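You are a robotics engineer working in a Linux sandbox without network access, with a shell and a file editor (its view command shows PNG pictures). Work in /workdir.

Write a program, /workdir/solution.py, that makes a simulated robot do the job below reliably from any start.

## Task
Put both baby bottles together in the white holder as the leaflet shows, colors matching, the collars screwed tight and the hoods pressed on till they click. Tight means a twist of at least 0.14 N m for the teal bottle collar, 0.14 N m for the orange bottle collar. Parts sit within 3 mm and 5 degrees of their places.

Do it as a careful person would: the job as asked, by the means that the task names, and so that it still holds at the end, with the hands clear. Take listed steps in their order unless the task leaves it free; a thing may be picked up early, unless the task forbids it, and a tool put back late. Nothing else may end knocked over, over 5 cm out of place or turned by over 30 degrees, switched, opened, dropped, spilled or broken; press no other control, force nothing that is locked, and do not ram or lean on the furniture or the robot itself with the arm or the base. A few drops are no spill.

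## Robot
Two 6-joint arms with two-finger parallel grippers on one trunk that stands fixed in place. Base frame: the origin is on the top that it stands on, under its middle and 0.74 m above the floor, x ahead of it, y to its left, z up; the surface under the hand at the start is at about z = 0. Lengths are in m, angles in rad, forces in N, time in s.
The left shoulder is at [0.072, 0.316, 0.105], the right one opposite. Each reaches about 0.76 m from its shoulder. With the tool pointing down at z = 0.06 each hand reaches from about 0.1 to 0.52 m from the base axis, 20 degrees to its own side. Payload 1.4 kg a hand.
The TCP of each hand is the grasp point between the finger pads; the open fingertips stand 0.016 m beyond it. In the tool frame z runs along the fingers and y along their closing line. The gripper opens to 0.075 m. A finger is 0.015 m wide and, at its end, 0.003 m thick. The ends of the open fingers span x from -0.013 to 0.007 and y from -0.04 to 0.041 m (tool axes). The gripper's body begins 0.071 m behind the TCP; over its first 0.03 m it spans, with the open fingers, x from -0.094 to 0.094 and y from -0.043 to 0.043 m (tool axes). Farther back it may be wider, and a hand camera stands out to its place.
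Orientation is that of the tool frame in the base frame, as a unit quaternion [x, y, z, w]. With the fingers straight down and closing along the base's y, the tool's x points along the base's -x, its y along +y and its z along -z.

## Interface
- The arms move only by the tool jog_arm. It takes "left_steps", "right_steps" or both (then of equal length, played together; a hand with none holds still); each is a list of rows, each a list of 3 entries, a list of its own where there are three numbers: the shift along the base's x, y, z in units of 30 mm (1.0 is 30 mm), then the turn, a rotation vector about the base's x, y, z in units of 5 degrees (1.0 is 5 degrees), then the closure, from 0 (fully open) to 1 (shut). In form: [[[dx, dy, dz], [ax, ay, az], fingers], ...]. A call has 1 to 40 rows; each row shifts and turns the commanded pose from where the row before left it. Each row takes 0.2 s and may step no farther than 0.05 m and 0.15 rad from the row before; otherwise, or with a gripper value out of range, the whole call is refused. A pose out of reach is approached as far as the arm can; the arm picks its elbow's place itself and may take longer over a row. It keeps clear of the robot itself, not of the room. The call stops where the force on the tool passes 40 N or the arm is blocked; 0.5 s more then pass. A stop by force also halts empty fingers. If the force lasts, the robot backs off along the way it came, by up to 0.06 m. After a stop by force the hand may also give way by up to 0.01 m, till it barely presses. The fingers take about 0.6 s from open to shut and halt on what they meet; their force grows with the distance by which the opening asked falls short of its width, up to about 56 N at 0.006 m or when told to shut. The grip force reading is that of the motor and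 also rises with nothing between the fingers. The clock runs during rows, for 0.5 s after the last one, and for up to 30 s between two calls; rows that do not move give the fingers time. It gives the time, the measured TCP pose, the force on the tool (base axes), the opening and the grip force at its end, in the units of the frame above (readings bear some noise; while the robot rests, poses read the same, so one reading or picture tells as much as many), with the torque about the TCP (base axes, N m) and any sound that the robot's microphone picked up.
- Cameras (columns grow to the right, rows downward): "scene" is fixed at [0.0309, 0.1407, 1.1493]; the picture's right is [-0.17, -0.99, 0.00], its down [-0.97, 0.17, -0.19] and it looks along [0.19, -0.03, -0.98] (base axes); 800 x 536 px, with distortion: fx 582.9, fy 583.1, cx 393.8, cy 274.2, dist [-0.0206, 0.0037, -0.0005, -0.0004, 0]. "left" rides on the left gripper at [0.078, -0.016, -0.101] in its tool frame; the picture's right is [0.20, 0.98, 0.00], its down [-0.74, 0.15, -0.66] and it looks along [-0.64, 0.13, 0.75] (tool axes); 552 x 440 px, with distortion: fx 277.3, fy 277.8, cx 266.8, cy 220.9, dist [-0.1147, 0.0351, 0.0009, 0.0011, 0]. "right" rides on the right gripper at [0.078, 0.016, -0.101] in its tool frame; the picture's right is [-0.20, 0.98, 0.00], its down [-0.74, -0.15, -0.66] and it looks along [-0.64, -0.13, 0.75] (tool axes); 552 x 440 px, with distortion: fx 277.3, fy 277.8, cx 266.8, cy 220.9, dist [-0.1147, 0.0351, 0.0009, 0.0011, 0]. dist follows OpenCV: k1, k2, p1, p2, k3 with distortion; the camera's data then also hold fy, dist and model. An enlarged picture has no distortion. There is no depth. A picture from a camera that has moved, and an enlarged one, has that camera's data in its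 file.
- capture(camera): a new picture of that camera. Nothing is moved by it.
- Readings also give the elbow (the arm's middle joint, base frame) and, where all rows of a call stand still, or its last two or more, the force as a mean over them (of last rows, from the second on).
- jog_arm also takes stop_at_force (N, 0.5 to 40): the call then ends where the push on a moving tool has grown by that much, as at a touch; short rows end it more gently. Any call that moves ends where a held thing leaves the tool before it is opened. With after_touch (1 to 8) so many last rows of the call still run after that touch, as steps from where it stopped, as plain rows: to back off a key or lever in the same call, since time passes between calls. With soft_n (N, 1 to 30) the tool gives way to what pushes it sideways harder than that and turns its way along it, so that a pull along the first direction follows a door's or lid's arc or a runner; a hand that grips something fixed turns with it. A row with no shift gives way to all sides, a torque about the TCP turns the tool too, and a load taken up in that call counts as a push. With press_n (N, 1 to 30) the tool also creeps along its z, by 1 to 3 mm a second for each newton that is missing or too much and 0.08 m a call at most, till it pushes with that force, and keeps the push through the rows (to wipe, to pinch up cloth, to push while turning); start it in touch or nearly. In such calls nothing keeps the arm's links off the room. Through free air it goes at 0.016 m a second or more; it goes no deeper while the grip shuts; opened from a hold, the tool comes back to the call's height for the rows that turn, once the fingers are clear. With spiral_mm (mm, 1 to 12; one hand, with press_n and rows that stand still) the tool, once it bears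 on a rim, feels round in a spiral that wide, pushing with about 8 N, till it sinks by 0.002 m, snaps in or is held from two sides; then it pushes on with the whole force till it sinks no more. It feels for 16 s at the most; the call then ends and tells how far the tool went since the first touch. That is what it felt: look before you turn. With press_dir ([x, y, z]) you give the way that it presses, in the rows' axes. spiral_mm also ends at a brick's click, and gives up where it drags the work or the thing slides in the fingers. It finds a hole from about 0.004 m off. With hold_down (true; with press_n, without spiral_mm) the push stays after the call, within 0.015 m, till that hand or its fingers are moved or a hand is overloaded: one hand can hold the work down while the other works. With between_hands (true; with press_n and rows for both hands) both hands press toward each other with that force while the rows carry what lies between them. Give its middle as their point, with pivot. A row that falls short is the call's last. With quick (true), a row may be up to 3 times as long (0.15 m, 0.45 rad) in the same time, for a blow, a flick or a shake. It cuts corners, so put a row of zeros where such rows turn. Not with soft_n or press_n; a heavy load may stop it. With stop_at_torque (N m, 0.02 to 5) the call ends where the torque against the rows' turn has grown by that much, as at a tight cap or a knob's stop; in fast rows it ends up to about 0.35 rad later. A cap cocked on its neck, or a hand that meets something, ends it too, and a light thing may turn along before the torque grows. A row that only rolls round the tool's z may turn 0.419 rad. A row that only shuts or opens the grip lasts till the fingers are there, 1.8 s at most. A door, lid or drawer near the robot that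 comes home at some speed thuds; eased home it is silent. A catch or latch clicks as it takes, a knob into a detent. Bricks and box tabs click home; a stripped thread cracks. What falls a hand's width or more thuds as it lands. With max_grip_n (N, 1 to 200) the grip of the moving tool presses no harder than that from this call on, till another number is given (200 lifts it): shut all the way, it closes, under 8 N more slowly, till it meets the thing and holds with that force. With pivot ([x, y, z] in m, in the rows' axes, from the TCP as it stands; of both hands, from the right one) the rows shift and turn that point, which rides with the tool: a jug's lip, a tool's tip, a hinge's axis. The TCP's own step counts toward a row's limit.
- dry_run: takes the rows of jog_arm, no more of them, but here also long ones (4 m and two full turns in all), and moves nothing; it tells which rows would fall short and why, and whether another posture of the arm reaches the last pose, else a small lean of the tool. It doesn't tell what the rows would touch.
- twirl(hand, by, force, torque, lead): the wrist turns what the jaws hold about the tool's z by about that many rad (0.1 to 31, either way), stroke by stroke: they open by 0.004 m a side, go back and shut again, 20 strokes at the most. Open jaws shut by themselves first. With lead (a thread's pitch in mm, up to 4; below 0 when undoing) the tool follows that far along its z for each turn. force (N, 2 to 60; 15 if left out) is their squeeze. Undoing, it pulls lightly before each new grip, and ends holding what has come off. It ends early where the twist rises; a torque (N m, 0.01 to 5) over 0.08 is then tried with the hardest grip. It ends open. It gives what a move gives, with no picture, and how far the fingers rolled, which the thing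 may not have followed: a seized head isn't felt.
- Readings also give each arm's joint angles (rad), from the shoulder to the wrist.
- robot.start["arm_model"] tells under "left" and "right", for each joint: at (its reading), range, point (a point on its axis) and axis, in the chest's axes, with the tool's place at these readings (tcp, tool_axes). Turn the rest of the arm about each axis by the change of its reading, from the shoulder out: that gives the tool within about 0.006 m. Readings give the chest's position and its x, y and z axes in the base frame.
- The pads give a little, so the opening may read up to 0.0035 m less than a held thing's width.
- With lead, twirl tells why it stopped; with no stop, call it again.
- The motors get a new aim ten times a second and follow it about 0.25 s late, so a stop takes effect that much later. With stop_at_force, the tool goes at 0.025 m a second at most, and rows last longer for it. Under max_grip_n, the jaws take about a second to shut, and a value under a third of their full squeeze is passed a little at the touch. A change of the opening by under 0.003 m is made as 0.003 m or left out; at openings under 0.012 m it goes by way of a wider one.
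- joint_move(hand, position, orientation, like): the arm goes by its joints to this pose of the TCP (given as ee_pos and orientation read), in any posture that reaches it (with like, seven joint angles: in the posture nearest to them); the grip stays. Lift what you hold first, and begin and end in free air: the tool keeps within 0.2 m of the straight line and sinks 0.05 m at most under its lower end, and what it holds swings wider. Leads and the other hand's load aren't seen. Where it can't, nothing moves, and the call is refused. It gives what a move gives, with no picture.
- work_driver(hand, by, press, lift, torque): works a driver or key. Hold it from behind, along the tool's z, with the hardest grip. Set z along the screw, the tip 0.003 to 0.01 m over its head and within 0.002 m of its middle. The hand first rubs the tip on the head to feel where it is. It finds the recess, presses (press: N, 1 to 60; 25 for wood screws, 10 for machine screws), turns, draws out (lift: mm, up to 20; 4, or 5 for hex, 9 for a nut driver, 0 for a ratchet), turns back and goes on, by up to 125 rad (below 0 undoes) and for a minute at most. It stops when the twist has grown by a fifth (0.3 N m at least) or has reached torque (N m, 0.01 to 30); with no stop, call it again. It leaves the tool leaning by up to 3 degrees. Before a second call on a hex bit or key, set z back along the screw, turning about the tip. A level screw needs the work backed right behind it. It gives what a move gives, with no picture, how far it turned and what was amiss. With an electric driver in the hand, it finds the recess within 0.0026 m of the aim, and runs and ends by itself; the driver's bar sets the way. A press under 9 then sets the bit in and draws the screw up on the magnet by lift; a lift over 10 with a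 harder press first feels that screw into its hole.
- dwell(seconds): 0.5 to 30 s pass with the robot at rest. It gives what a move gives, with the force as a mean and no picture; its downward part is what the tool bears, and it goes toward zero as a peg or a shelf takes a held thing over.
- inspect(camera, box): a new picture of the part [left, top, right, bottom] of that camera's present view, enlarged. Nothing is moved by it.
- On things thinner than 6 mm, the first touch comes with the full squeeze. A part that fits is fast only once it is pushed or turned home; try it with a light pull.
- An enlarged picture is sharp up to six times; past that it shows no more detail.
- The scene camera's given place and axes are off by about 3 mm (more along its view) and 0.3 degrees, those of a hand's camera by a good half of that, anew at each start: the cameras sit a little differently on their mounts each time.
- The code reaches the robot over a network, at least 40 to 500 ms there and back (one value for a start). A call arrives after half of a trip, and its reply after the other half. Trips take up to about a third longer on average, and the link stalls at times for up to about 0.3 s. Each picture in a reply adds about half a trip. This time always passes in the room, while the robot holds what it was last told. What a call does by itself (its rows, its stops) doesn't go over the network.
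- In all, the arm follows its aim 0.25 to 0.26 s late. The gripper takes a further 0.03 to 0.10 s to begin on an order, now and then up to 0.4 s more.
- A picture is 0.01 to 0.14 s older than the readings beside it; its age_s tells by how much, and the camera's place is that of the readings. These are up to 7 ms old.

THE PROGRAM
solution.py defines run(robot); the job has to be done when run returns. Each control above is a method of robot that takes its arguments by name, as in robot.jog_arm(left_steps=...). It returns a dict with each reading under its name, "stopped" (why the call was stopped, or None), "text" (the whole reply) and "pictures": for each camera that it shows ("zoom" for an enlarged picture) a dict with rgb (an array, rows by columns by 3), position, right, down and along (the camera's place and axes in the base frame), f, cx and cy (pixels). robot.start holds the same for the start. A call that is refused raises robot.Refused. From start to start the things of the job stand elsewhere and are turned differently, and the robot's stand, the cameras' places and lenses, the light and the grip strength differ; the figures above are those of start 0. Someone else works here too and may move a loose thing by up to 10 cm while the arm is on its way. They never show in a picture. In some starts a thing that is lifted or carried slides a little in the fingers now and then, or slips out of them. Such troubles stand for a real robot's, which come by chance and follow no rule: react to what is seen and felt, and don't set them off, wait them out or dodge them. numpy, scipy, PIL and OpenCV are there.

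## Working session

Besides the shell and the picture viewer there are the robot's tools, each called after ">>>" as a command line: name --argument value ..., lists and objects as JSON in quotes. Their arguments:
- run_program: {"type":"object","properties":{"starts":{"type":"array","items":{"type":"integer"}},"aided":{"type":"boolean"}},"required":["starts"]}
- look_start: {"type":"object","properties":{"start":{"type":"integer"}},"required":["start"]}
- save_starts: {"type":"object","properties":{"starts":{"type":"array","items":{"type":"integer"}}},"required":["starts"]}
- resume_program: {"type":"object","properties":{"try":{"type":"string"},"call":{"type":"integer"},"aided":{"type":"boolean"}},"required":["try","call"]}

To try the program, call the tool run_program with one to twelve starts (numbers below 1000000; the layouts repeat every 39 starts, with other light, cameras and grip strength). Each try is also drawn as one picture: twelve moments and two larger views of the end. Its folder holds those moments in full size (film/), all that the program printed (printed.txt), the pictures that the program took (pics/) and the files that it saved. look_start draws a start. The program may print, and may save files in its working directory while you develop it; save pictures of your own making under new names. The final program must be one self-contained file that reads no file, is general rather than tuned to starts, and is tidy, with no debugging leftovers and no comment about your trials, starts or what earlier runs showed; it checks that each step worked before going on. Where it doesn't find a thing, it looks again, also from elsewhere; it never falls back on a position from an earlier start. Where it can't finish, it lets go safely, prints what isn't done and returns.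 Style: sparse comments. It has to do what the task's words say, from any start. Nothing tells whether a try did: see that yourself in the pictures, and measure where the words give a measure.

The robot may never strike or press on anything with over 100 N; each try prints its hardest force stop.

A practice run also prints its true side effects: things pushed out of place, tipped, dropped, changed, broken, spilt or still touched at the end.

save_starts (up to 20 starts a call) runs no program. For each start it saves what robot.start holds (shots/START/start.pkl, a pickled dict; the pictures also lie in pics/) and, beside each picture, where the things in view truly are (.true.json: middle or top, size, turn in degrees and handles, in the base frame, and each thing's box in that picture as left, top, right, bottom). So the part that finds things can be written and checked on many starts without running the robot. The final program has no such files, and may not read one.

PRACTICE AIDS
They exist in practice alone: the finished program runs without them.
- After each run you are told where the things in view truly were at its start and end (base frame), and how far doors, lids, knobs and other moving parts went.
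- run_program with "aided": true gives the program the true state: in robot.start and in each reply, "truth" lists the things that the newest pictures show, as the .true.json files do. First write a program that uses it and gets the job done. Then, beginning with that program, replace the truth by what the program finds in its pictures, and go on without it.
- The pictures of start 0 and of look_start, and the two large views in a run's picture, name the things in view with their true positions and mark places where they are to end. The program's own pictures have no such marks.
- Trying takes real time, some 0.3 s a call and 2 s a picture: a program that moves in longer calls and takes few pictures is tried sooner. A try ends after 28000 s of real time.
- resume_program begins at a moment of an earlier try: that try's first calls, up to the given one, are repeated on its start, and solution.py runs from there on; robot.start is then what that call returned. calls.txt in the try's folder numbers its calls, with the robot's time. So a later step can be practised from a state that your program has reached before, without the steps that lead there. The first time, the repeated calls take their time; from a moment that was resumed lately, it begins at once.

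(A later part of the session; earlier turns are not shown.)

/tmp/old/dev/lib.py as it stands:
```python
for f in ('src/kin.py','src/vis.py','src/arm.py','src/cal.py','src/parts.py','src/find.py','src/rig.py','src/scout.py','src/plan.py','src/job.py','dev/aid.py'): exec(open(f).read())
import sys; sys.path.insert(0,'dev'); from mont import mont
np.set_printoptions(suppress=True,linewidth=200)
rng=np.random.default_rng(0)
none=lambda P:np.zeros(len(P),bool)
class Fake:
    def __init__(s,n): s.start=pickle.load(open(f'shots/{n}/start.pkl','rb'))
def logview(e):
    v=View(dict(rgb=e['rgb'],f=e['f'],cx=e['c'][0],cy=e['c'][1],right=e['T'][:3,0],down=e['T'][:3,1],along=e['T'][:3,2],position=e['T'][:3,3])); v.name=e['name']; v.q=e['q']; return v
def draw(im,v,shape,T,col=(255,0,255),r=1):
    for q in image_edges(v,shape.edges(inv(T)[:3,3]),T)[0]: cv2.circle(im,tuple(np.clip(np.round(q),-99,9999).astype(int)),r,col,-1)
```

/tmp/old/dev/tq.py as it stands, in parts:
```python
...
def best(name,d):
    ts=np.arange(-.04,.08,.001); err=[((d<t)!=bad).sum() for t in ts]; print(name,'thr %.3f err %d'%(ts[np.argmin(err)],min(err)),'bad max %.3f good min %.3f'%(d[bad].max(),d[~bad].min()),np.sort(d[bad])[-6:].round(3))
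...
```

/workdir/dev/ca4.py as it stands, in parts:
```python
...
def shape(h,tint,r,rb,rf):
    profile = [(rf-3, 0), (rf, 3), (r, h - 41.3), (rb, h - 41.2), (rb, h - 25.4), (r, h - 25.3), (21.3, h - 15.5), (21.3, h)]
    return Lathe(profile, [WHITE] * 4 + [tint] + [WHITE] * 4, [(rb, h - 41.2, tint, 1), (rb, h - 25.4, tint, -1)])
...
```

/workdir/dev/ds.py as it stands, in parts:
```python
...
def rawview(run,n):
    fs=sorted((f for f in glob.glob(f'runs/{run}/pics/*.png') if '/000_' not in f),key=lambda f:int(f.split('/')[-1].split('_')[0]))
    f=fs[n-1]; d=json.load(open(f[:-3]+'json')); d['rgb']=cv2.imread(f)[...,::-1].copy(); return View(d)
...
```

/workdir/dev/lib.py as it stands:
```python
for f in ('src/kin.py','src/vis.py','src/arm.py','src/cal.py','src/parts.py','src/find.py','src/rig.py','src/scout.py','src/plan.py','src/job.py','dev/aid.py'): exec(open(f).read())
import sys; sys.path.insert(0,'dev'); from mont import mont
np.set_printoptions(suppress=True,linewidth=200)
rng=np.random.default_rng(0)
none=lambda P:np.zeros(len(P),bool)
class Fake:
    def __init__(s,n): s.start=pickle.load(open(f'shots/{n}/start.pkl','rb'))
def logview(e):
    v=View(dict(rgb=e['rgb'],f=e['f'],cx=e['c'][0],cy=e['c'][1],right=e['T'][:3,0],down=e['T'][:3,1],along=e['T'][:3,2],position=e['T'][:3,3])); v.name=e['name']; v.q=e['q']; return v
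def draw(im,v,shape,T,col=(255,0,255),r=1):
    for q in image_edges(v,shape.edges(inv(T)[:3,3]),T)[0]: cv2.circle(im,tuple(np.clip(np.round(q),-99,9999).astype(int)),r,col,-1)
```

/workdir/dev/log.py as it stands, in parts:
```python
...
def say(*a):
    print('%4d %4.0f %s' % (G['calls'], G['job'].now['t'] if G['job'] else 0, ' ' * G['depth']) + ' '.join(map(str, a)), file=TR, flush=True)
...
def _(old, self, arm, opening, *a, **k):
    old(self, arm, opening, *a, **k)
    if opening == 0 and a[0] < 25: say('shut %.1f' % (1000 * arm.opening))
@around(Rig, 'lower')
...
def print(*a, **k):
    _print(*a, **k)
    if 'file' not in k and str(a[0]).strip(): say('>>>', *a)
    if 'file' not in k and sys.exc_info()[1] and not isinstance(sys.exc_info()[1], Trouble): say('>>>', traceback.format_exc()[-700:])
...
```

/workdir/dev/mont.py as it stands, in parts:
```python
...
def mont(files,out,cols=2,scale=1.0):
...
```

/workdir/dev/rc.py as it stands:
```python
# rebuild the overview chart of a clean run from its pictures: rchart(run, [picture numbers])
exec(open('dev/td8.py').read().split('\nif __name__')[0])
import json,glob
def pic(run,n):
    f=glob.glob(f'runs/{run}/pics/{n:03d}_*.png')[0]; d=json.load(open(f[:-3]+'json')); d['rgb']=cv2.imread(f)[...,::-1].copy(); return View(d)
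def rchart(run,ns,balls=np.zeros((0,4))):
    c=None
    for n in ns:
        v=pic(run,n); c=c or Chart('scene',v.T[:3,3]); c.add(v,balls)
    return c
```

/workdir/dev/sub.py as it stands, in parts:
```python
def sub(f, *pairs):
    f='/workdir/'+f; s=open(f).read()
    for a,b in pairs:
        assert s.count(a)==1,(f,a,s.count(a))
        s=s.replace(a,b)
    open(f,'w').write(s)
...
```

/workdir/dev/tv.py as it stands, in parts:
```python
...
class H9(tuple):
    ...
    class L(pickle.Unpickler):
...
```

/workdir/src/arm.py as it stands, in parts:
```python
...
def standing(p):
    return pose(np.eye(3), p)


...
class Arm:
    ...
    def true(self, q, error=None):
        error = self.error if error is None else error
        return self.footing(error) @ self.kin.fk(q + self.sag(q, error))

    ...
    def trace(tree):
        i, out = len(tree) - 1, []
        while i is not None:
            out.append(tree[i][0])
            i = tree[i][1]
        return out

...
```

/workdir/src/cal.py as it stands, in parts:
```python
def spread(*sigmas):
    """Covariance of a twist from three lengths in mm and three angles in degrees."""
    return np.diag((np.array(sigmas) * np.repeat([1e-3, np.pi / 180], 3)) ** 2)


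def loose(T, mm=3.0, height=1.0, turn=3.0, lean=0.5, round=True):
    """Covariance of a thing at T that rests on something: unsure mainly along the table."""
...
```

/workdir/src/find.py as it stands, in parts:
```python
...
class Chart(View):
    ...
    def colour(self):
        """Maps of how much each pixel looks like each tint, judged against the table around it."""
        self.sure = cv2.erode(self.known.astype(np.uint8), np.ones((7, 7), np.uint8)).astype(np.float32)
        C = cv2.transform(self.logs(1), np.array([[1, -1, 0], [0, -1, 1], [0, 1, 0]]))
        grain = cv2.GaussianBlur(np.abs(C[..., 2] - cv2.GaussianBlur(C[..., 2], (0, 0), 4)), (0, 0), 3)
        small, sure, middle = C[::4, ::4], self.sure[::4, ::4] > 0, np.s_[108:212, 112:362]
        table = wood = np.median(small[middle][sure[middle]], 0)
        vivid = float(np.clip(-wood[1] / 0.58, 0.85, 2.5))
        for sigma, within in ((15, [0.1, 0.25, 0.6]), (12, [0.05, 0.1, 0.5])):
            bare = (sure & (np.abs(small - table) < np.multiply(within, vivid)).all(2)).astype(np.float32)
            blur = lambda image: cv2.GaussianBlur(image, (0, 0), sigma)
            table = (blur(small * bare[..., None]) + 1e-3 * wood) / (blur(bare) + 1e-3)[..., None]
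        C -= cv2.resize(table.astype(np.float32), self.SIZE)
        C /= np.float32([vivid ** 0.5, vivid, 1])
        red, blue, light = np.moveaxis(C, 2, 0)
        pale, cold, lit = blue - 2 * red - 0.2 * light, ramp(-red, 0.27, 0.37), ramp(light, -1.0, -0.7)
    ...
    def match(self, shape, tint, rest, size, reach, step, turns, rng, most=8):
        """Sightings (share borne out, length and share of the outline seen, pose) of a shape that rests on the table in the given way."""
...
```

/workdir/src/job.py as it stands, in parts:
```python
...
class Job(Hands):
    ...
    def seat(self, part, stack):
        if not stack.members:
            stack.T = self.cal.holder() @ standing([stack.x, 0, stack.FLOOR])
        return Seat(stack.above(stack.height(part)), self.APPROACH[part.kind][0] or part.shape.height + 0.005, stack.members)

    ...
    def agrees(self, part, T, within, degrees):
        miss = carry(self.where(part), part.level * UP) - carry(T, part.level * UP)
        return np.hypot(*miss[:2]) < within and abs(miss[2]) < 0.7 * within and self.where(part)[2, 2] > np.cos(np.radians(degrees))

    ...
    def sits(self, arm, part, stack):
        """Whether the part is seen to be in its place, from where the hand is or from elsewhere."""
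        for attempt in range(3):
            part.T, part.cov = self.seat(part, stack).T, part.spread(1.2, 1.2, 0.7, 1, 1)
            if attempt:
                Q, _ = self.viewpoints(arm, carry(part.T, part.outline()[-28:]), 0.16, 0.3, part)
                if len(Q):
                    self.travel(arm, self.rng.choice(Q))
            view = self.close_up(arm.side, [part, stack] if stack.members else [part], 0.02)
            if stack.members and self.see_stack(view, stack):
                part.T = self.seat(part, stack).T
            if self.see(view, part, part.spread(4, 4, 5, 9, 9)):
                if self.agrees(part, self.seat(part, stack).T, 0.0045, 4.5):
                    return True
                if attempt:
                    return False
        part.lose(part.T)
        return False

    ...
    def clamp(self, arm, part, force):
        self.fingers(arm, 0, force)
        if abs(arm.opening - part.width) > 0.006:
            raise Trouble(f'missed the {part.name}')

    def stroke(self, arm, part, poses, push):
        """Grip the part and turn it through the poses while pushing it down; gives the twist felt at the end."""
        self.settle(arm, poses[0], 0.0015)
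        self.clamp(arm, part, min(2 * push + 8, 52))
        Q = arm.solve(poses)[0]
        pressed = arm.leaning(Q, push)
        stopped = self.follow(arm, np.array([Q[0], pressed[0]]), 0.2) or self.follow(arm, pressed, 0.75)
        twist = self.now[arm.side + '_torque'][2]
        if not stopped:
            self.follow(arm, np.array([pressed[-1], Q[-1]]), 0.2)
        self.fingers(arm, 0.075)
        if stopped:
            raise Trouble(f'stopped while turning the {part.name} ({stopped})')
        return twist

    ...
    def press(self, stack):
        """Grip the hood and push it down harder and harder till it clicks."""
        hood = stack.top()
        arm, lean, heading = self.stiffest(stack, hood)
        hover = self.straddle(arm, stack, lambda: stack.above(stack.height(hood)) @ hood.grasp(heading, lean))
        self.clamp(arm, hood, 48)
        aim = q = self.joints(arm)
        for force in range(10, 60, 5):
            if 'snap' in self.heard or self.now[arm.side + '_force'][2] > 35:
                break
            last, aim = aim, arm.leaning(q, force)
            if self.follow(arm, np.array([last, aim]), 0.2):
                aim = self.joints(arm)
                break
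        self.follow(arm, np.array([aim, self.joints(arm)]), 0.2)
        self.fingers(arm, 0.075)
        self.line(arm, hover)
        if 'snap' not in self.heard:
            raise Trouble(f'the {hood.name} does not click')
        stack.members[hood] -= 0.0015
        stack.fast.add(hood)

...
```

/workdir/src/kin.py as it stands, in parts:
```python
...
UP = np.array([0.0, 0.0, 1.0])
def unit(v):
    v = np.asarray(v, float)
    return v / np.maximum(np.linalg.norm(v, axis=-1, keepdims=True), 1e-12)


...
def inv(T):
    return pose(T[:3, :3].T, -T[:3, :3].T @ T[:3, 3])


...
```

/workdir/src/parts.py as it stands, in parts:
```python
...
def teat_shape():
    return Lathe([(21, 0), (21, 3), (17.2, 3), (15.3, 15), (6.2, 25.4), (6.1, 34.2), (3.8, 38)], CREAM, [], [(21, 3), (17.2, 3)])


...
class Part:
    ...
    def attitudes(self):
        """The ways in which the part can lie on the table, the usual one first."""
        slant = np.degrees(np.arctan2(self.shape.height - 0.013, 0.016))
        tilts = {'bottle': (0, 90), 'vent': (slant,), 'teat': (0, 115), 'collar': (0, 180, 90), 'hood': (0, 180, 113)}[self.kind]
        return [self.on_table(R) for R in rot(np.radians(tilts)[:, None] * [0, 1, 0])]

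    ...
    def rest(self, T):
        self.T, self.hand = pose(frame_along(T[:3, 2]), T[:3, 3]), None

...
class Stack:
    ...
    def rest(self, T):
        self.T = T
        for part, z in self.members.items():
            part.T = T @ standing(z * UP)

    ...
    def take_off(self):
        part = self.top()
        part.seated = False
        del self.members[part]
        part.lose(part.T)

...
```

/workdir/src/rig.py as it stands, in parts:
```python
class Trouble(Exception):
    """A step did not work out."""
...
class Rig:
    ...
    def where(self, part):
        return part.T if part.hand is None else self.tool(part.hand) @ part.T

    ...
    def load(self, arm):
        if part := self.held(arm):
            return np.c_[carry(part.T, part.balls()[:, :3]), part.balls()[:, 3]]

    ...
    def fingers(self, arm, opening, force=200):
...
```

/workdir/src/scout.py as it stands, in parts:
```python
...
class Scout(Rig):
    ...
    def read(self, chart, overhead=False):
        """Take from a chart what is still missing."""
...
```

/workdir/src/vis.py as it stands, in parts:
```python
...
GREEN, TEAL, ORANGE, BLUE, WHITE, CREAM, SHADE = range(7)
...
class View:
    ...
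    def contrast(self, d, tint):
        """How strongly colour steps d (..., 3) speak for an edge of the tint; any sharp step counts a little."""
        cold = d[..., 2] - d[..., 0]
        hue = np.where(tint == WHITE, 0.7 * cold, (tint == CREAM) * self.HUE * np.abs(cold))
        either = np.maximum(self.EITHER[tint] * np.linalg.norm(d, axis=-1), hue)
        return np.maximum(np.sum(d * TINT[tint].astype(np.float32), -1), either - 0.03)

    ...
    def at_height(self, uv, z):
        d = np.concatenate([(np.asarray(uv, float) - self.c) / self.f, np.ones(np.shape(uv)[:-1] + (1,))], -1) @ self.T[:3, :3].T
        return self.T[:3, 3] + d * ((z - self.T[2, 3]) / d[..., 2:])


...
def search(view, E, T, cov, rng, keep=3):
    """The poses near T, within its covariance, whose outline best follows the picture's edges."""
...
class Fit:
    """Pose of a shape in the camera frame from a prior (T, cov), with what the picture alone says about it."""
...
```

View /tmp/m.png

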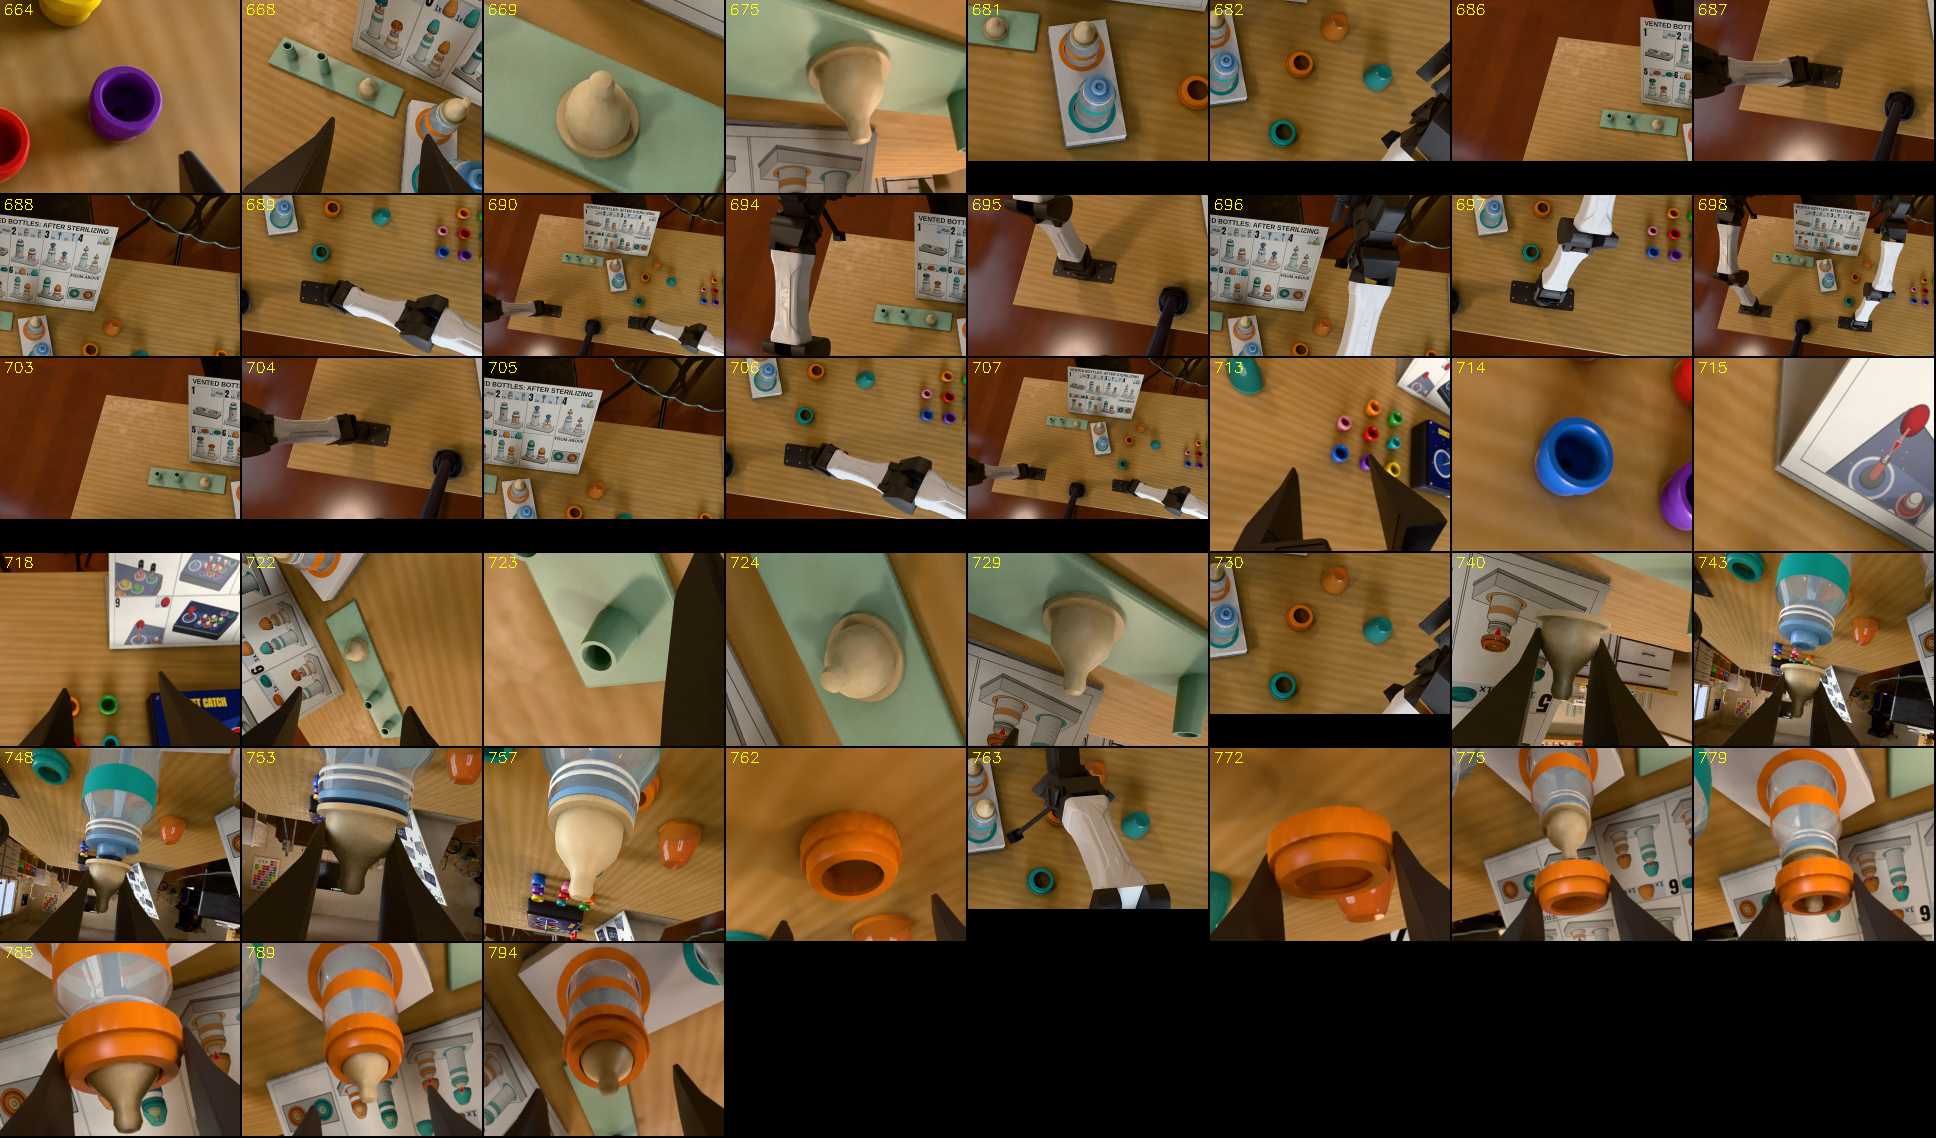

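```bash
cd /workdir && grep -n "def draw" -A8 dev/lib.py; cat > /tmp/t.py <<'E'
exec(open('dev/rc.py').read())
run='045_start153'; rng=np.random.default_rng(0); teat=teat_shape(); ims=[]
# white of the hand cameras from the calibration pictures
for n in (25,29,33,37,41,45,53,57,61):
    try:
        v=pic(run,n); h,w=v.rgb.shape[:2]
    except Exception: continue
for n in (669,675,724,729):
    v=pic(run,n); best=None
    h,w=v.rgb.shape[:2]
    for it in range(30):
        uv=np.array([w,h])*rng.uniform(.35,.65,2); p=v.at_height(uv,0.02+rng.normal(0,.008))-0.014*UP
        T=inv(v.T)@standing(p); f=Fit(v,teat,T,spread(6,6,6,4,4,0),lambda P:np.zeros(len(P),bool),rng)
        if best is None or f.quality>best.quality: best=f
    out=[]
    for white in (None,1.1,1.2,1.3):
        v.white=white; out.append(round(Fit(v,teat,best.T,spread(1,1,1,1,1,0),lambda P:np.zeros(len(P),bool),rng).quality,2))
    v.white=None
    qs=[]
    for it in range(20):
        d=unit(rng.normal(0,1,3)*[1,1,0])*0.009-0.006*UP
        qs.append(Fit(v,teat,best.T@standing(d),loose(np.eye(4),8,5,8,7),lambda P:np.zeros(len(P),bool),rng).quality)
    print(n,round(best.quality,2),out,np.round(sorted(qs),2)); im=v.rgb.copy(); draw(im,v,teat,best.T,(255,0,255)); ims.append(cv2.resize(im,(480,384))[...,::-1])
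cv2.imwrite('/tmp/m.png',np.hstack(ims))
E
OMP_NUM_THREADS=1 python /tmp/t.py
```

```text
10:def draw(im,v,shape,T,col=(255,0,255),r=1):
11-    for q in image_edges(v,shape.edges(inv(T)[:3,3]),T)[0]: cv2.circle(im,tuple(np.clip(np.round(q),-99,9999).astype(int)),r,col,-1)
669 0.71 [np.float64(0.71), np.float64(0.71), np.float64(0.71), np.float64(0.52)] [0.68 0.69 0.69 0.69 0.69 0.69 0.69 0.69 0.69 0.7  0.7  0.7  0.7  0.7  0.7  0.7  0.7  0.71 0.71 0.71]
675 0.51 [np.float64(0.49), np.float64(0.48), np.float64(0.49), np.float64(0.44)] [0.47 0.48 0.48 0.48 0.48 0.48 0.48 0.49 0.49 0.49 0.49 0.49 0.49 0.49 0.49 0.49 0.49 0.49 0.49 0.49]
724 0.78 [np.float64(0.78), np.float64(0.78), np.float64(0.78), np.float64(0.55)] [0.78 0.78 0.78 0.78 0.78 0.78 0.78 0.78 0.78 0.78 0.78 0.78 0.78 0.78 0.78 0.78 0.78 0.78 0.78 0.78]
729 0.52 [np.float64(0.52), np.float64(0.51), np.float64(0.46), np.float64(0.28)] [0.5  0.5  0.5  0.5  0.5  0.5  0.5  0.5  0.5  0.5  0.5  0.5  0.51 0.51 0.51 0.51 0.51 0.51 0.51 0.52]
```

View /tmp/m.png

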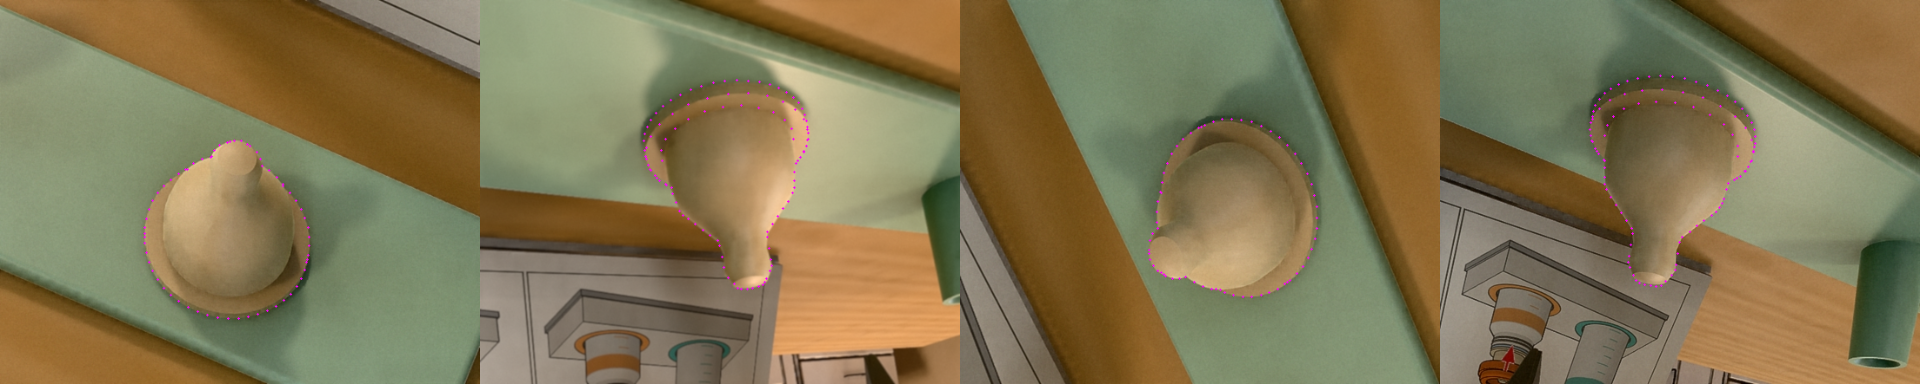

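```bash
cd /workdir && cp -r src src_old7 && python - <<'E'
import glob,re,json
on={n:[o['centre'][:2] for o in json.load(open(f'shots/{n}/pics/000_scene.true.json'))['things'] if o['name']=='wide teat' and o['centre'][2]>0.022] for n in range(39)}
print([n for n in on if on[n]])
a,b=[],[]
for f in sorted(glob.glob('runs/03[2-9]*/trace.txt')):
    n=int(f.split('start')[1].split('/')[0]); L=open(f).read().split('\n')
    for i,l in enumerate(L):
        if re.search(r'take . teat',l):
            m=next((m for m in L[i+1:i+4] if 'see teat' in m),None)
            if not m: continue
            q=max(map(float,re.findall(r'q(\d\.\d\d)',m))); g=re.search(r' \((-?\d+),(-?\d+),(-?\d+)\) t',m); p=[int(g[1])/1000,int(g[2])/1000]
            st=any(abs(p[0]-c[0])+abs(p[1]-c[1])<0.03 for c in on[n%39])
            (a if st else b).append((q,n,re.search(r'v(\d+)',m)[1]))
print('stand',sorted(a)); print('table',sorted(b)[:15],len(b))
E
sed -n 1,60p dev/ts.py; ls runs/0[34]*/pics 2>/dev/null | grep -c png; ls -d runs/*/pics
```

```text
[1, 2, 17, 19, 20, 23, 36]
stand [(0.59, 97, '77'), (0.61, 114, '92'), (0.62, 114, '109'), (0.66, 134, '87'), (0.68, 118, '78'), (0.7, 119, '64'), (0.72, 95, '78'), (0.75, 137, '80'), (0.77, 101, '86'), (0.78, 136, '72'), (0.82, 98, '113')]
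table [(0.06, 114, '77'), (0.09, 132, '77'), (0.1, 130, '91'), (0.12, 129, '201'), (0.12, 135, '70'), (0.13, 96, '88'), (0.17, 122, '74'), (0.21, 112, '126'), (0.25, 115, '69'), (0.36, 114, '148'), (0.38, 112, '75'), (0.38, 114, '103'), (0.42, 114, '163'), (0.5, 114, '133'), (0.51, 114, '118')] 123
# sits pictures: quality of the part that is there, and of the next one, which is not
exec(open('dev/tv.py').read())
rows=[]; K=['bottle','vent','teat','collar','hood']
for run in sorted(glob.glob('runs/03[236]_start*'))[int(sys.argv[1])::2]:
    states=sorted(int(f.split('state')[1][:-4]) for f in glob.glob(run+'/v/state*')); P=pics(run); on=None; W={}; job=load(run,states[1])
    for side in ('left','right'):
        w=[getview(job,P[int(k)-1],side).redness(carry(job.cal.holder(),[[x,y,.032] for x in (-.005,.005) for y in (-.035,-.02,0,.02,.035)])) for k in re.findall(r'holder v(\d+) %s True'%side[0],open(run+'/trace.txt').read())[:6]]
        W[side]=np.median(w); print(run[5:],side,np.round(w,2),file=open('/tmp/white.txt','a'))
    for l in open(run+'/trace.txt'):
        if m:=re.search(r'sits . (?:\w+ )?(\w+) (\w+)-stack',l): on=m
        m=re.search(r'^ *(\d+).*see (?:\w+ )?(\w+) v(\d+) (\w) (\w+) +(.*?) \((.*?)\) t(\d+) err\((.*?)\)',l)
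        if not(m and on and m[2]==on[1]): continue
        job=load(run,max([s for s in states if s<=int(m[1])])); side={'l':'left','r':'right'}[m[4]]; k=K.index(on[1])
        st=next(s for s in Job(Fake(0)).stacks if s.colour==on[2]); on=None
        v=getview(job,P[int(m[3])-1],side); v.white=W[side]; base=vec(m[7])-(st.parts[k].shape.height/2+st.height(st.parts[k]))*UP
        hid=lambda P:shaded(v.T[:3,3],np.c_[job.arms[side].balls(v.q)][:-len(STALK)],P)
        for j in (k,k+1)[:5-k]:
            solids=[(o.shape,inv(standing(base+(st.height(o)-.006*(o.kind=='collar'))*UP))) for o in st.parts[:j]]
            hid=lambda P:np.any([shaded(v.T[:3,3],np.c_[job.arms[side].balls(v.q)][:-len(STALK)],P)]+[sh.hides(carry(b,v.T[:3,3]),carry(b,P),.985,.0005) for sh,b in solids],0)
            p=st.parts[j]; T=inv(v.T)@standing(base+st.height(p)*UP); near=p.spread(1.5,1.5,1.2,1,1)
            fs=[Fit(v,p.shape,T,c,hid,rng) for c in (near,near+p.spread(4,4,5,9,9))]
            f=fs[1] if fs[1].quality>max(fs[0].quality+.05,.35+.015*fs[1].surprise) and fs[1].seen>.7*fs[0].seen else fs[0]
            if f.seen>.2: rows.append((j,j==k and np.linalg.norm(vec(m[9]))<.02,f.quality,run[5:],m[3]))
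pickle.dump(rows,open('/tmp/s%s.pkl'%sys.argv[1],'wb'))
1576
runs/045_start149/pics
runs/045_start150/pics
runs/045_start151/pics
runs/045_start152/pics
runs/045_start153/pics
runs/045_start154/pics
runs/045_start155/pics
runs/045_start156/pics
runs/045_start157/pics
runs/045_start158/pics
```

```bash
cd /workdir && cat dev/lib.py | head -9; cat dev/sub.py; ./tcall > /tmp/tc_base.txt 2>&1; grep -c . /tmp/tc_base.txt; grep "MISS\|BAD" /tmp/tc_base.txt
```

```text
for f in ('src/kin.py','src/vis.py','src/arm.py','src/cal.py','src/parts.py','src/find.py','src/rig.py','src/scout.py','src/plan.py','src/job.py','dev/aid.py'): exec(open(f).read())
import sys; sys.path.insert(0,'dev'); from mont import mont
np.set_printoptions(suppress=True,linewidth=200)
rng=np.random.default_rng(0)
none=lambda P:np.zeros(len(P),bool)
class Fake:
    def __init__(s,n): s.start=pickle.load(open(f'shots/{n}/start.pkl','rb'))
def logview(e):
    v=View(dict(rgb=e['rgb'],f=e['f'],cx=e['c'][0],cy=e['c'][1],right=e['T'][:3,0],down=e['T'][:3,1],along=e['T'][:3,2],position=e['T'][:3,3])); v.name=e['name']; v.q=e['q']; return v
def sub(f, *pairs):
    f='/workdir/'+f; s=open(f).read()
    for a,b in pairs:
        assert s.count(a)==1,(f,a,s.count(a))
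        s=s.replace(a,b)
    open(f,'w').write(s)
def cut(f, start, end, new):
    f='/workdir/'+f; s=open(f).read(); assert s.count(start)==1,(start,s.count(start)); a=s.index(start); b=s.index(end,a+1) if end else len(s)
    open(f,'w').write(s[:a]+new+s[b:])
Still running in the background as job /tmp/bash_jobs.1000/b1a30a33fb41 (pid 2845).
```

```bash
cd /workdir; J=/tmp/bash_jobs.1000/b1a30a33fb41; ls $J; cat $J/rc 2>/dev/null; tail -n +20 $J/stdout; ps aux | grep "dev/tc.py" | head -3; wc -l /tmp/c0 /tmp/c1; diff -rq src src_old7; cmp solution.py dev/solution_044.py && echo unchanged
```

```text
pid
rc
stderr
stdout
waiter
0
39 h1.00 s0.90 sbo:MISS?(688,90)?(533,90)?(12,0)
43 h1.00 s0.94 sbo:MISS?(971,0)?(685,0)?(700,90)?(595,90)?(477,90)?(6,0)
83 h1.00 s0.85 sve:hid?(999,0) tve:MISS?(4,0)
85 h1.00 s0.84 sve:MISS?(948,1)?(1160,1)
86 h1.00 s0.93 sbo:MISS?(399,90)?(362,90)?(5,0) oho:MISS?(7,0)
88 h1.00 oco:hid?(442,90) oho:hid?(21,67) tte!BAD(366,65) tco:MISS?(589,90) tho!BAD(18,0)
89 h1.00 s0.88 sve:hid?(221,1)?(979,1) tbo:hid?(573,90)?(1090,0)?(596,0)?(559,0) tve:MISS
95 h1.00 s0.92 sve:hid?(992,1) tte:MISS?(3,0)?(17,65) tbo:hid?(797,0)?(488,90)?(828,90)?(2,0) tte:MISS?(3,0)?(17,65)
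96 h1.00 s0.90 sbo:MISS?(770,90)?(442,90)?(1,0) oco:hid?(337,90)?(579,90) tbo:MISS?(460,90)?(32,0)
97 h1.00 s0.86 tte:MISS?(442,13)?(435,52)?(7,13)?(967,13) tte:MISS?(442,13)?(435,52)?(7,13)?(967,13)
100 h1.00 s0.90 oho:MISS?(3,0) tve:hid?(694,0)?(974,0)
101 h1.00 s0.80 sve:MISS?(955,1) tve:MISS?(1,0) tte:MISS?(369,65)?(7,0)
104 s0.95 sbo:MISS?(969,0)?(456,90) tte:MISS?(7,0)?(874,65)?(10,65)?(185,0)
106 h1.00 s0.80 tte:MISS?(537,65)
109 h1.00 s0.95 sbo:MISS tte!BAD(165,65) tte:MISS?(10,65)?(2,0)?(384,0)?(369,65)
110 h1.00 s0.84 tve:MISS?(35,0) tte:hid?(988,65)?(972,65)?(205,65)?(2,0)
111 h1.00 s0.88 sbo:MISS?(7,0)?(31,90)?(474,90) sve:MISS?(969,0)?(3,0)
112 h1.00 s0.58 sbo:MISS?(972,0)?(295,90)?(195,90)?(966,90)?(504,0) sve:MISS?(928,1)?(2,1) oco:MISS?(590,180)?(2,0) tbo:MISS?(886,0)?(895,90)?(894,90)?(164,90)?(3,0) tve:
114 s0.86 tte:MISS?(128,0)?(358,65)?(11,0)
116 h1.00 s0.94 sbo:MISS?(815,0)?(425,90)?(645,90)?(4,0)
117 s0.83 sve:MISS?(985,3)?(1213,4) tbo:MISS?(250,0)?(315,90)?(264,90)?(967,90)?(967,90)?(2,0)
121 h1.00 s0.95 tte:MISS?(392,0)?(401,65)?(10,0)
124 h1.00 s0.85 sve:MISS?(943,1)?(1166,1) oco:MISS?(494,90)
127 h1.00 s0.86 sve:MISS?(1212,1)?(1266,1)?(958,0)
128 s0.88 tbo:MISS?(610,90)?(564,0)?(565,0)?(1094,0)?(8,0)
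129 h1.00 s0.92 sbo:MISS?(796,90)?(373,90) tte!BAD(261,0)
131 h1.00 s0.88 sbo:MISS?(558,0)?(3,0)?(585,90)?(32,90)?(322,90)
132 h1.00 s0.95 sbo:MISS?(337,90)?(333,90)?(5,0)
133 h1.00 s0.89 sve:MISS?(929,1)?(1,1)
134 h1.00 s0.94 tte:MISS?(12,0)?(3,0)?(320,65) oho:MISS?(2,0) tte:MISS?(12,0)?(3,0)?(320,65)
136 h1.00 s0.90 tte:MISS?(964,52)?(5,0)
137 h1.00 s0.86 tte:MISS?(143,0)?(638,65)?(7,0) tho:MISS?(6,0)
138 h1.00 s0.91 sbo:MISS?(596,90)?(453,90) tte:MISS?(4,0)?(12,65)?(964,65)?(141,0)?(3,0) tte:MISS?(4,0)?(12,65)?(964,65)?(141,0)?(3,0)
139 h1.00 s0.85 sve:MISS?(880,4)
agent     2995  0.0  0.0   4324  2676 ?        S    09:19   0:00 grep dev/tc.py
  31 /tmp/c0
  30 /tmp/c1
  61 total
unchanged
```

```bash
cd /workdir && python - <<'E'
exec(open('dev/sub.py').read())
sub('src/vis.py',
("""        cold = d[..., 2] - d[..., 0]
        hue = np.where(tint == WHITE, 0.7 * cold, (tint == CREAM) * self.HUE * np.abs(cold))
""","""        cold, rosy = d[..., 2] - d[..., 0], d @ np.float32([1.75, -2.5, 0.75])
        hue = np.where(tint == WHITE, 0.7 * cold, (tint == CREAM) * np.maximum(self.HUE * np.abs(cold), rosy))
"""))
sub('src/find.py',
("""        table = wood = np.median(small[middle][sure[middle]], 0)
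""","""        table = wood = np.median(small[middle][sure[middle]] if sure[middle].sum() > 100 else small[sure], 0)
"""))
E
cat > /tmp/t.py <<'E'
exec(open('dev/rc.py').read())
run='045_start153'; teat=teat_shape()
for n in (669,675,724,729):
    v=pic(run,n); best=None; h,w=v.rgb.shape[:2]
    for it in range(20):
        uv=np.array([w,h])*rng.uniform(.35,.65,2); p=v.at_height(uv,0.02+rng.normal(0,.008))-0.014*UP
        f=Fit(v,teat,inv(v.T)@standing(p),spread(6,6,6,4,4,0),none,rng)
        if best is None or f.quality>best.quality: best=f
    print(n,round(best.quality,2))
c=rchart(run,[81,82,83,84]); c.colour(); p=Job(Fake(0)).parts[2]
print([(round(s,2),np.round(T[:3,3],3)) for s,l,v,T in c.match(p.shape,CREAM,p.attitudes()[0],42,18,3,np.radians(range(0,360,15)),rng)])
E
OMP_NUM_THREADS=1 python /tmp/t.py; ./tcall 95 97 101 114 134 136 137 118 119 98
```

```text
669 0.98
675 0.57
724 0.96
729 0.63
[(np.float64(0.94), array([ 0.132, -0.076,  0.   ])), (np.float64(0.91), array([ 0.417,  0.066, -0.   ])), (np.float64(0.67), array([ 0.249, -0.094,  0.   ])), (np.float64(0.67), array([0.212, 0.2  , 0.   ]))]
95 h1.00 s0.92 sve:hid?(992,1) tbo:hid?(797,0)?(488,90)?(828,90)?(2,0) tte:MISS?(3,0)
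97 h1.00 s0.86 tte:MISS?(442,13)?(435,52)?(967,13)
98 h1.00 s0.89 sbo:hid?(753,0)?(401,90)?(789,90)?(765,90) tte:hid?(497,65)?(143,0)?(146,65) oco:hid?(434,180)?(477,180) tbo:hid tte:hid?(497,65)?(143,0)?(146,65)
101 h1.00 s0.80 sve:MISS?(955,1) tve:MISS?(1,0)
114 s0.86 tte:MISS?(128,0)?(126,66)?(11,0)
118 h1.00 s0.87
119 h1.00 s0.88
134 h1.00 s0.94 oho:MISS?(2,0) tte:MISS?(3,0)
136 h1.00 s0.90 tte:MISS?(964,52)?(5,0)
137 h1.00 s0.86 tho:MISS?(6,0)
```

```bash
cd /workdir && python - <<'E'
exec(open('dev/sub.py').read())
sub('src/job.py',
('''        """Whether the part is seen to be in its place, from where the hand is or from elsewhere."""
''','''        """Whether the part is seen to be in its place, from where the hand is or from elsewhere; a hood's click tells the rest."""
        limits = (0.02, 10) if part.kind == 'hood' else (0.0045, 4.5)
'''),
("self.agrees(part, self.seat(part, stack).T, 0.0045, 4.5)","self.agrees(part, self.seat(part, stack).T, *limits)"),
("""        self.fingers(arm, 0, force)
        if abs(arm.opening - part.width) > 0.006:
            raise Trouble(f'missed the {part.name}')
""","""        self.fingers(arm, 0, force)
        return abs(arm.opening - part.width) < 0.006
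"""),
("""        self.clamp(arm, part, min(2 * push + 8, 52))
""","""        if not self.clamp(arm, part, min(2 * push + 8, 52)):
            raise Trouble(f'missed the {part.name}')
"""),
("""        self.clamp(arm, hood, 48)
""","""        if not self.clamp(arm, hood, 48):
            stack.take_off()
            raise Trouble(f'the {hood.name} is gone from its bottle')
"""))
sub('dev/log.py',("if opening == 0 and a[0] < 25: say(","if opening == 0 and (a[0] < 25 or a[0] == 48): say("))
E
./mk && (./tcall > /tmp/tc_new.txt 2>&1; ./simall > /tmp/simall.txt 2>&1) ; diff /tmp/tc_base.txt /tmp/tc_new.txt
```

```text
Still running in the background as job /tmp/bash_jobs.1000/d527ee1db893 (pid 3040).
```

```bash
cd /workdir; cat /tmp/bash_jobs.1000/d527ee1db893/stdout | cut -c1-170; cat /tmp/bash_jobs.1000/d527ee1db893/stderr; grep -c "Both bottles" /tmp/simall.txt; grep -v "Both bottles" /tmp/simall.txt | head
```

```text
13c13
< 88 h1.00 oco:hid?(442,90) oho:hid?(21,67) tte!BAD(366,65) tco:MISS?(589,90) tho!BAD(18,0)
---
> 88 h1.00 oco:hid?(442,90) oho:hid?(21,67) tte!BAD(363,65) tco:MISS?(589,90) tho!BAD(18,0)
17c17
< 95 h1.00 s0.92 sve:hid?(992,1) tte:MISS?(3,0)?(17,65) tbo:hid?(797,0)?(488,90)?(828,90)?(2,0) tte:MISS?(3,0)?(17,65)
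---
> 95 h1.00 s0.92 sve:hid?(992,1) tbo:hid?(797,0)?(488,90)?(828,90)?(2,0) tte:MISS?(3,0)
19c19
< 97 h1.00 s0.86 tte:MISS?(442,13)?(435,52)?(7,13)?(967,13) tte:MISS?(442,13)?(435,52)?(7,13)?(967,13)
---
> 97 h1.00 s0.86 tte:MISS?(442,13)?(435,52)?(967,13)
23c23
< 101 h1.00 s0.80 sve:MISS?(955,1) tve:MISS?(1,0) tte:MISS?(369,65)?(7,0)
---
> 101 h1.00 s0.80 sve:MISS?(955,1) tve:MISS?(1,0)
25c25
< 103 h1.00 s0.93 tte:hid?(522,65)?(625,65)
---
> 103 h1.00 s0.93 tte:hid?(624,65)
31c31
< 109 h1.00 s0.95 sbo:MISS tte!BAD(165,65) tte:MISS?(10,65)?(2,0)?(384,0)?(369,65)
---
> 109 h1.00 s0.95 sbo:MISS?(3,0) tte!BAD(165,65)
36c36
< 114 s0.86 tte:MISS?(128,0)?(358,65)?(11,0)
---
> 114 s0.86 tte:MISS?(128,0)?(126,66)?(11,0)
43c43
< 121 h1.00 s0.95 tte:MISS?(392,0)?(401,65)?(10,0)
---
> 121 h1.00 s0.95 tte:MISS?(401,65)?(10,0)
56c56
< 134 h1.00 s0.94 tte:MISS?(12,0)?(3,0)?(320,65) oho:MISS?(2,0) tte:MISS?(12,0)?(3,0)?(320,65)
---
> 134 h1.00 s0.94 oho:MISS?(2,0) tte:MISS?(3,0)
59,60c59,60
< 137 h1.00 s0.86 tte:MISS?(143,0)?(638,65)?(7,0) tho:MISS?(6,0)
< 138 h1.00 s0.91 sbo:MISS?(596,90)?(453,90) tte:MISS?(4,0)?(12,65)?(964,65)?(141,0)?(3,0) tte:MISS?(4,0)?(12,65)?(964,65)?(141,0)?(3,0)
---
> 137 h1.00 s0.86 tho:MISS?(6,0)
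> 138 h1.00 s0.91 sbo:MISS?(596,90)?(453,90) tte:MISS?(4,0)?(12,65)?(964,65)?(3,0)?(141,0) tte:MISS?(4,0)?(12,65)?(964,65)?(3,0)?(141,0)
0
39
```

```bash
cd /workdir && cat simall; cat /tmp/simall.txt; ./mk dev/log.py && OMP_NUM_THREADS=1 python -c "import ast;ast.parse(open('solution.py').read());print('ok')"; sed -n 120,175p dev/log.py
```

```text
#!/bin/sh
export OMP_NUM_THREADS=1; cd /workdir; (python dev/sim.py $(seq 0 2 38) > /tmp/a.txt 2>&1 & python dev/sim.py $(seq 1 2 38) > /tmp/b.txt 2>&1; wait); sort -n /tmp/a.txt /tmp/b.txt | grep -v 'cpu [0-9]*s Both' | cut -c1-600; cat /tmp/a.txt /tmp/b.txt | grep -c Both
39
ok
@around(Job, 'stroke')
def _(old, self, arm, part, poses, push):
    r = old(self, arm, part, poses, push); say('stroke', push, '%.2f' % r); return r
@around(Job, 'sunk')
def _(old, self, *a):
    r = old(self, *a); say('sunk', r and '%.1f' % (1000 * r)); return r
for _n in ('advance', 'survey'): traced(_n, True)
Job.PATIENCE = 9
_print = print
def print(*a, **k):
    _print(*a, **k)
    if 'file' not in k and str(a[0]).strip(): say('>>>', *a)
    if 'file' not in k and sys.exc_info()[1] and not isinstance(sys.exc_info()[1], Trouble): say('>>>', traceback.format_exc()[-700:])
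_run = run
def run(robot):
    try:
        if 'STATE' in globals(): load_state(robot, *STATE).work()
        else: _run(robot)
    except Exception: print(traceback.format_exc()[-900:])
    finally: flush_view(); say('end', __import__('resource').getrusage(0).ru_maxrss // 1024, 'MB'); _print(' ' * 3000)
```

```bash
cd /workdir && cat > dev/last.py <<'E'
# python dev/last.py RUN... : the last hand pictures of each run (stack after the vents, teats, collars, hoods) -> /tmp/m.png
import sys,glob,os,cv2
sys.path.insert(0,'dev'); from mont import mont
ims=[]
for run in sys.argv[2:]:
    F=sorted(glob.glob(f'runs/{run}/pics/*.png'),key=lambda f:int(os.path.basename(f).split('_')[0]))[-int(sys.argv[1]):]
    for f in F:
        im=cv2.imread(f); k=190/max(im.shape[:2]); im=cv2.resize(im,None,fx=k,fy=k,interpolation=cv2.INTER_AREA)
        cv2.putText(im,run[-3:]+':'+os.path.basename(f)[:3],(3,14),0,.45,(0,255,255),1); ims.append(im)
mont(ims,'/tmp/m.png',10)
E
python dev/last.py 40 045_start156 045_start158
```

```text
(no output)
```

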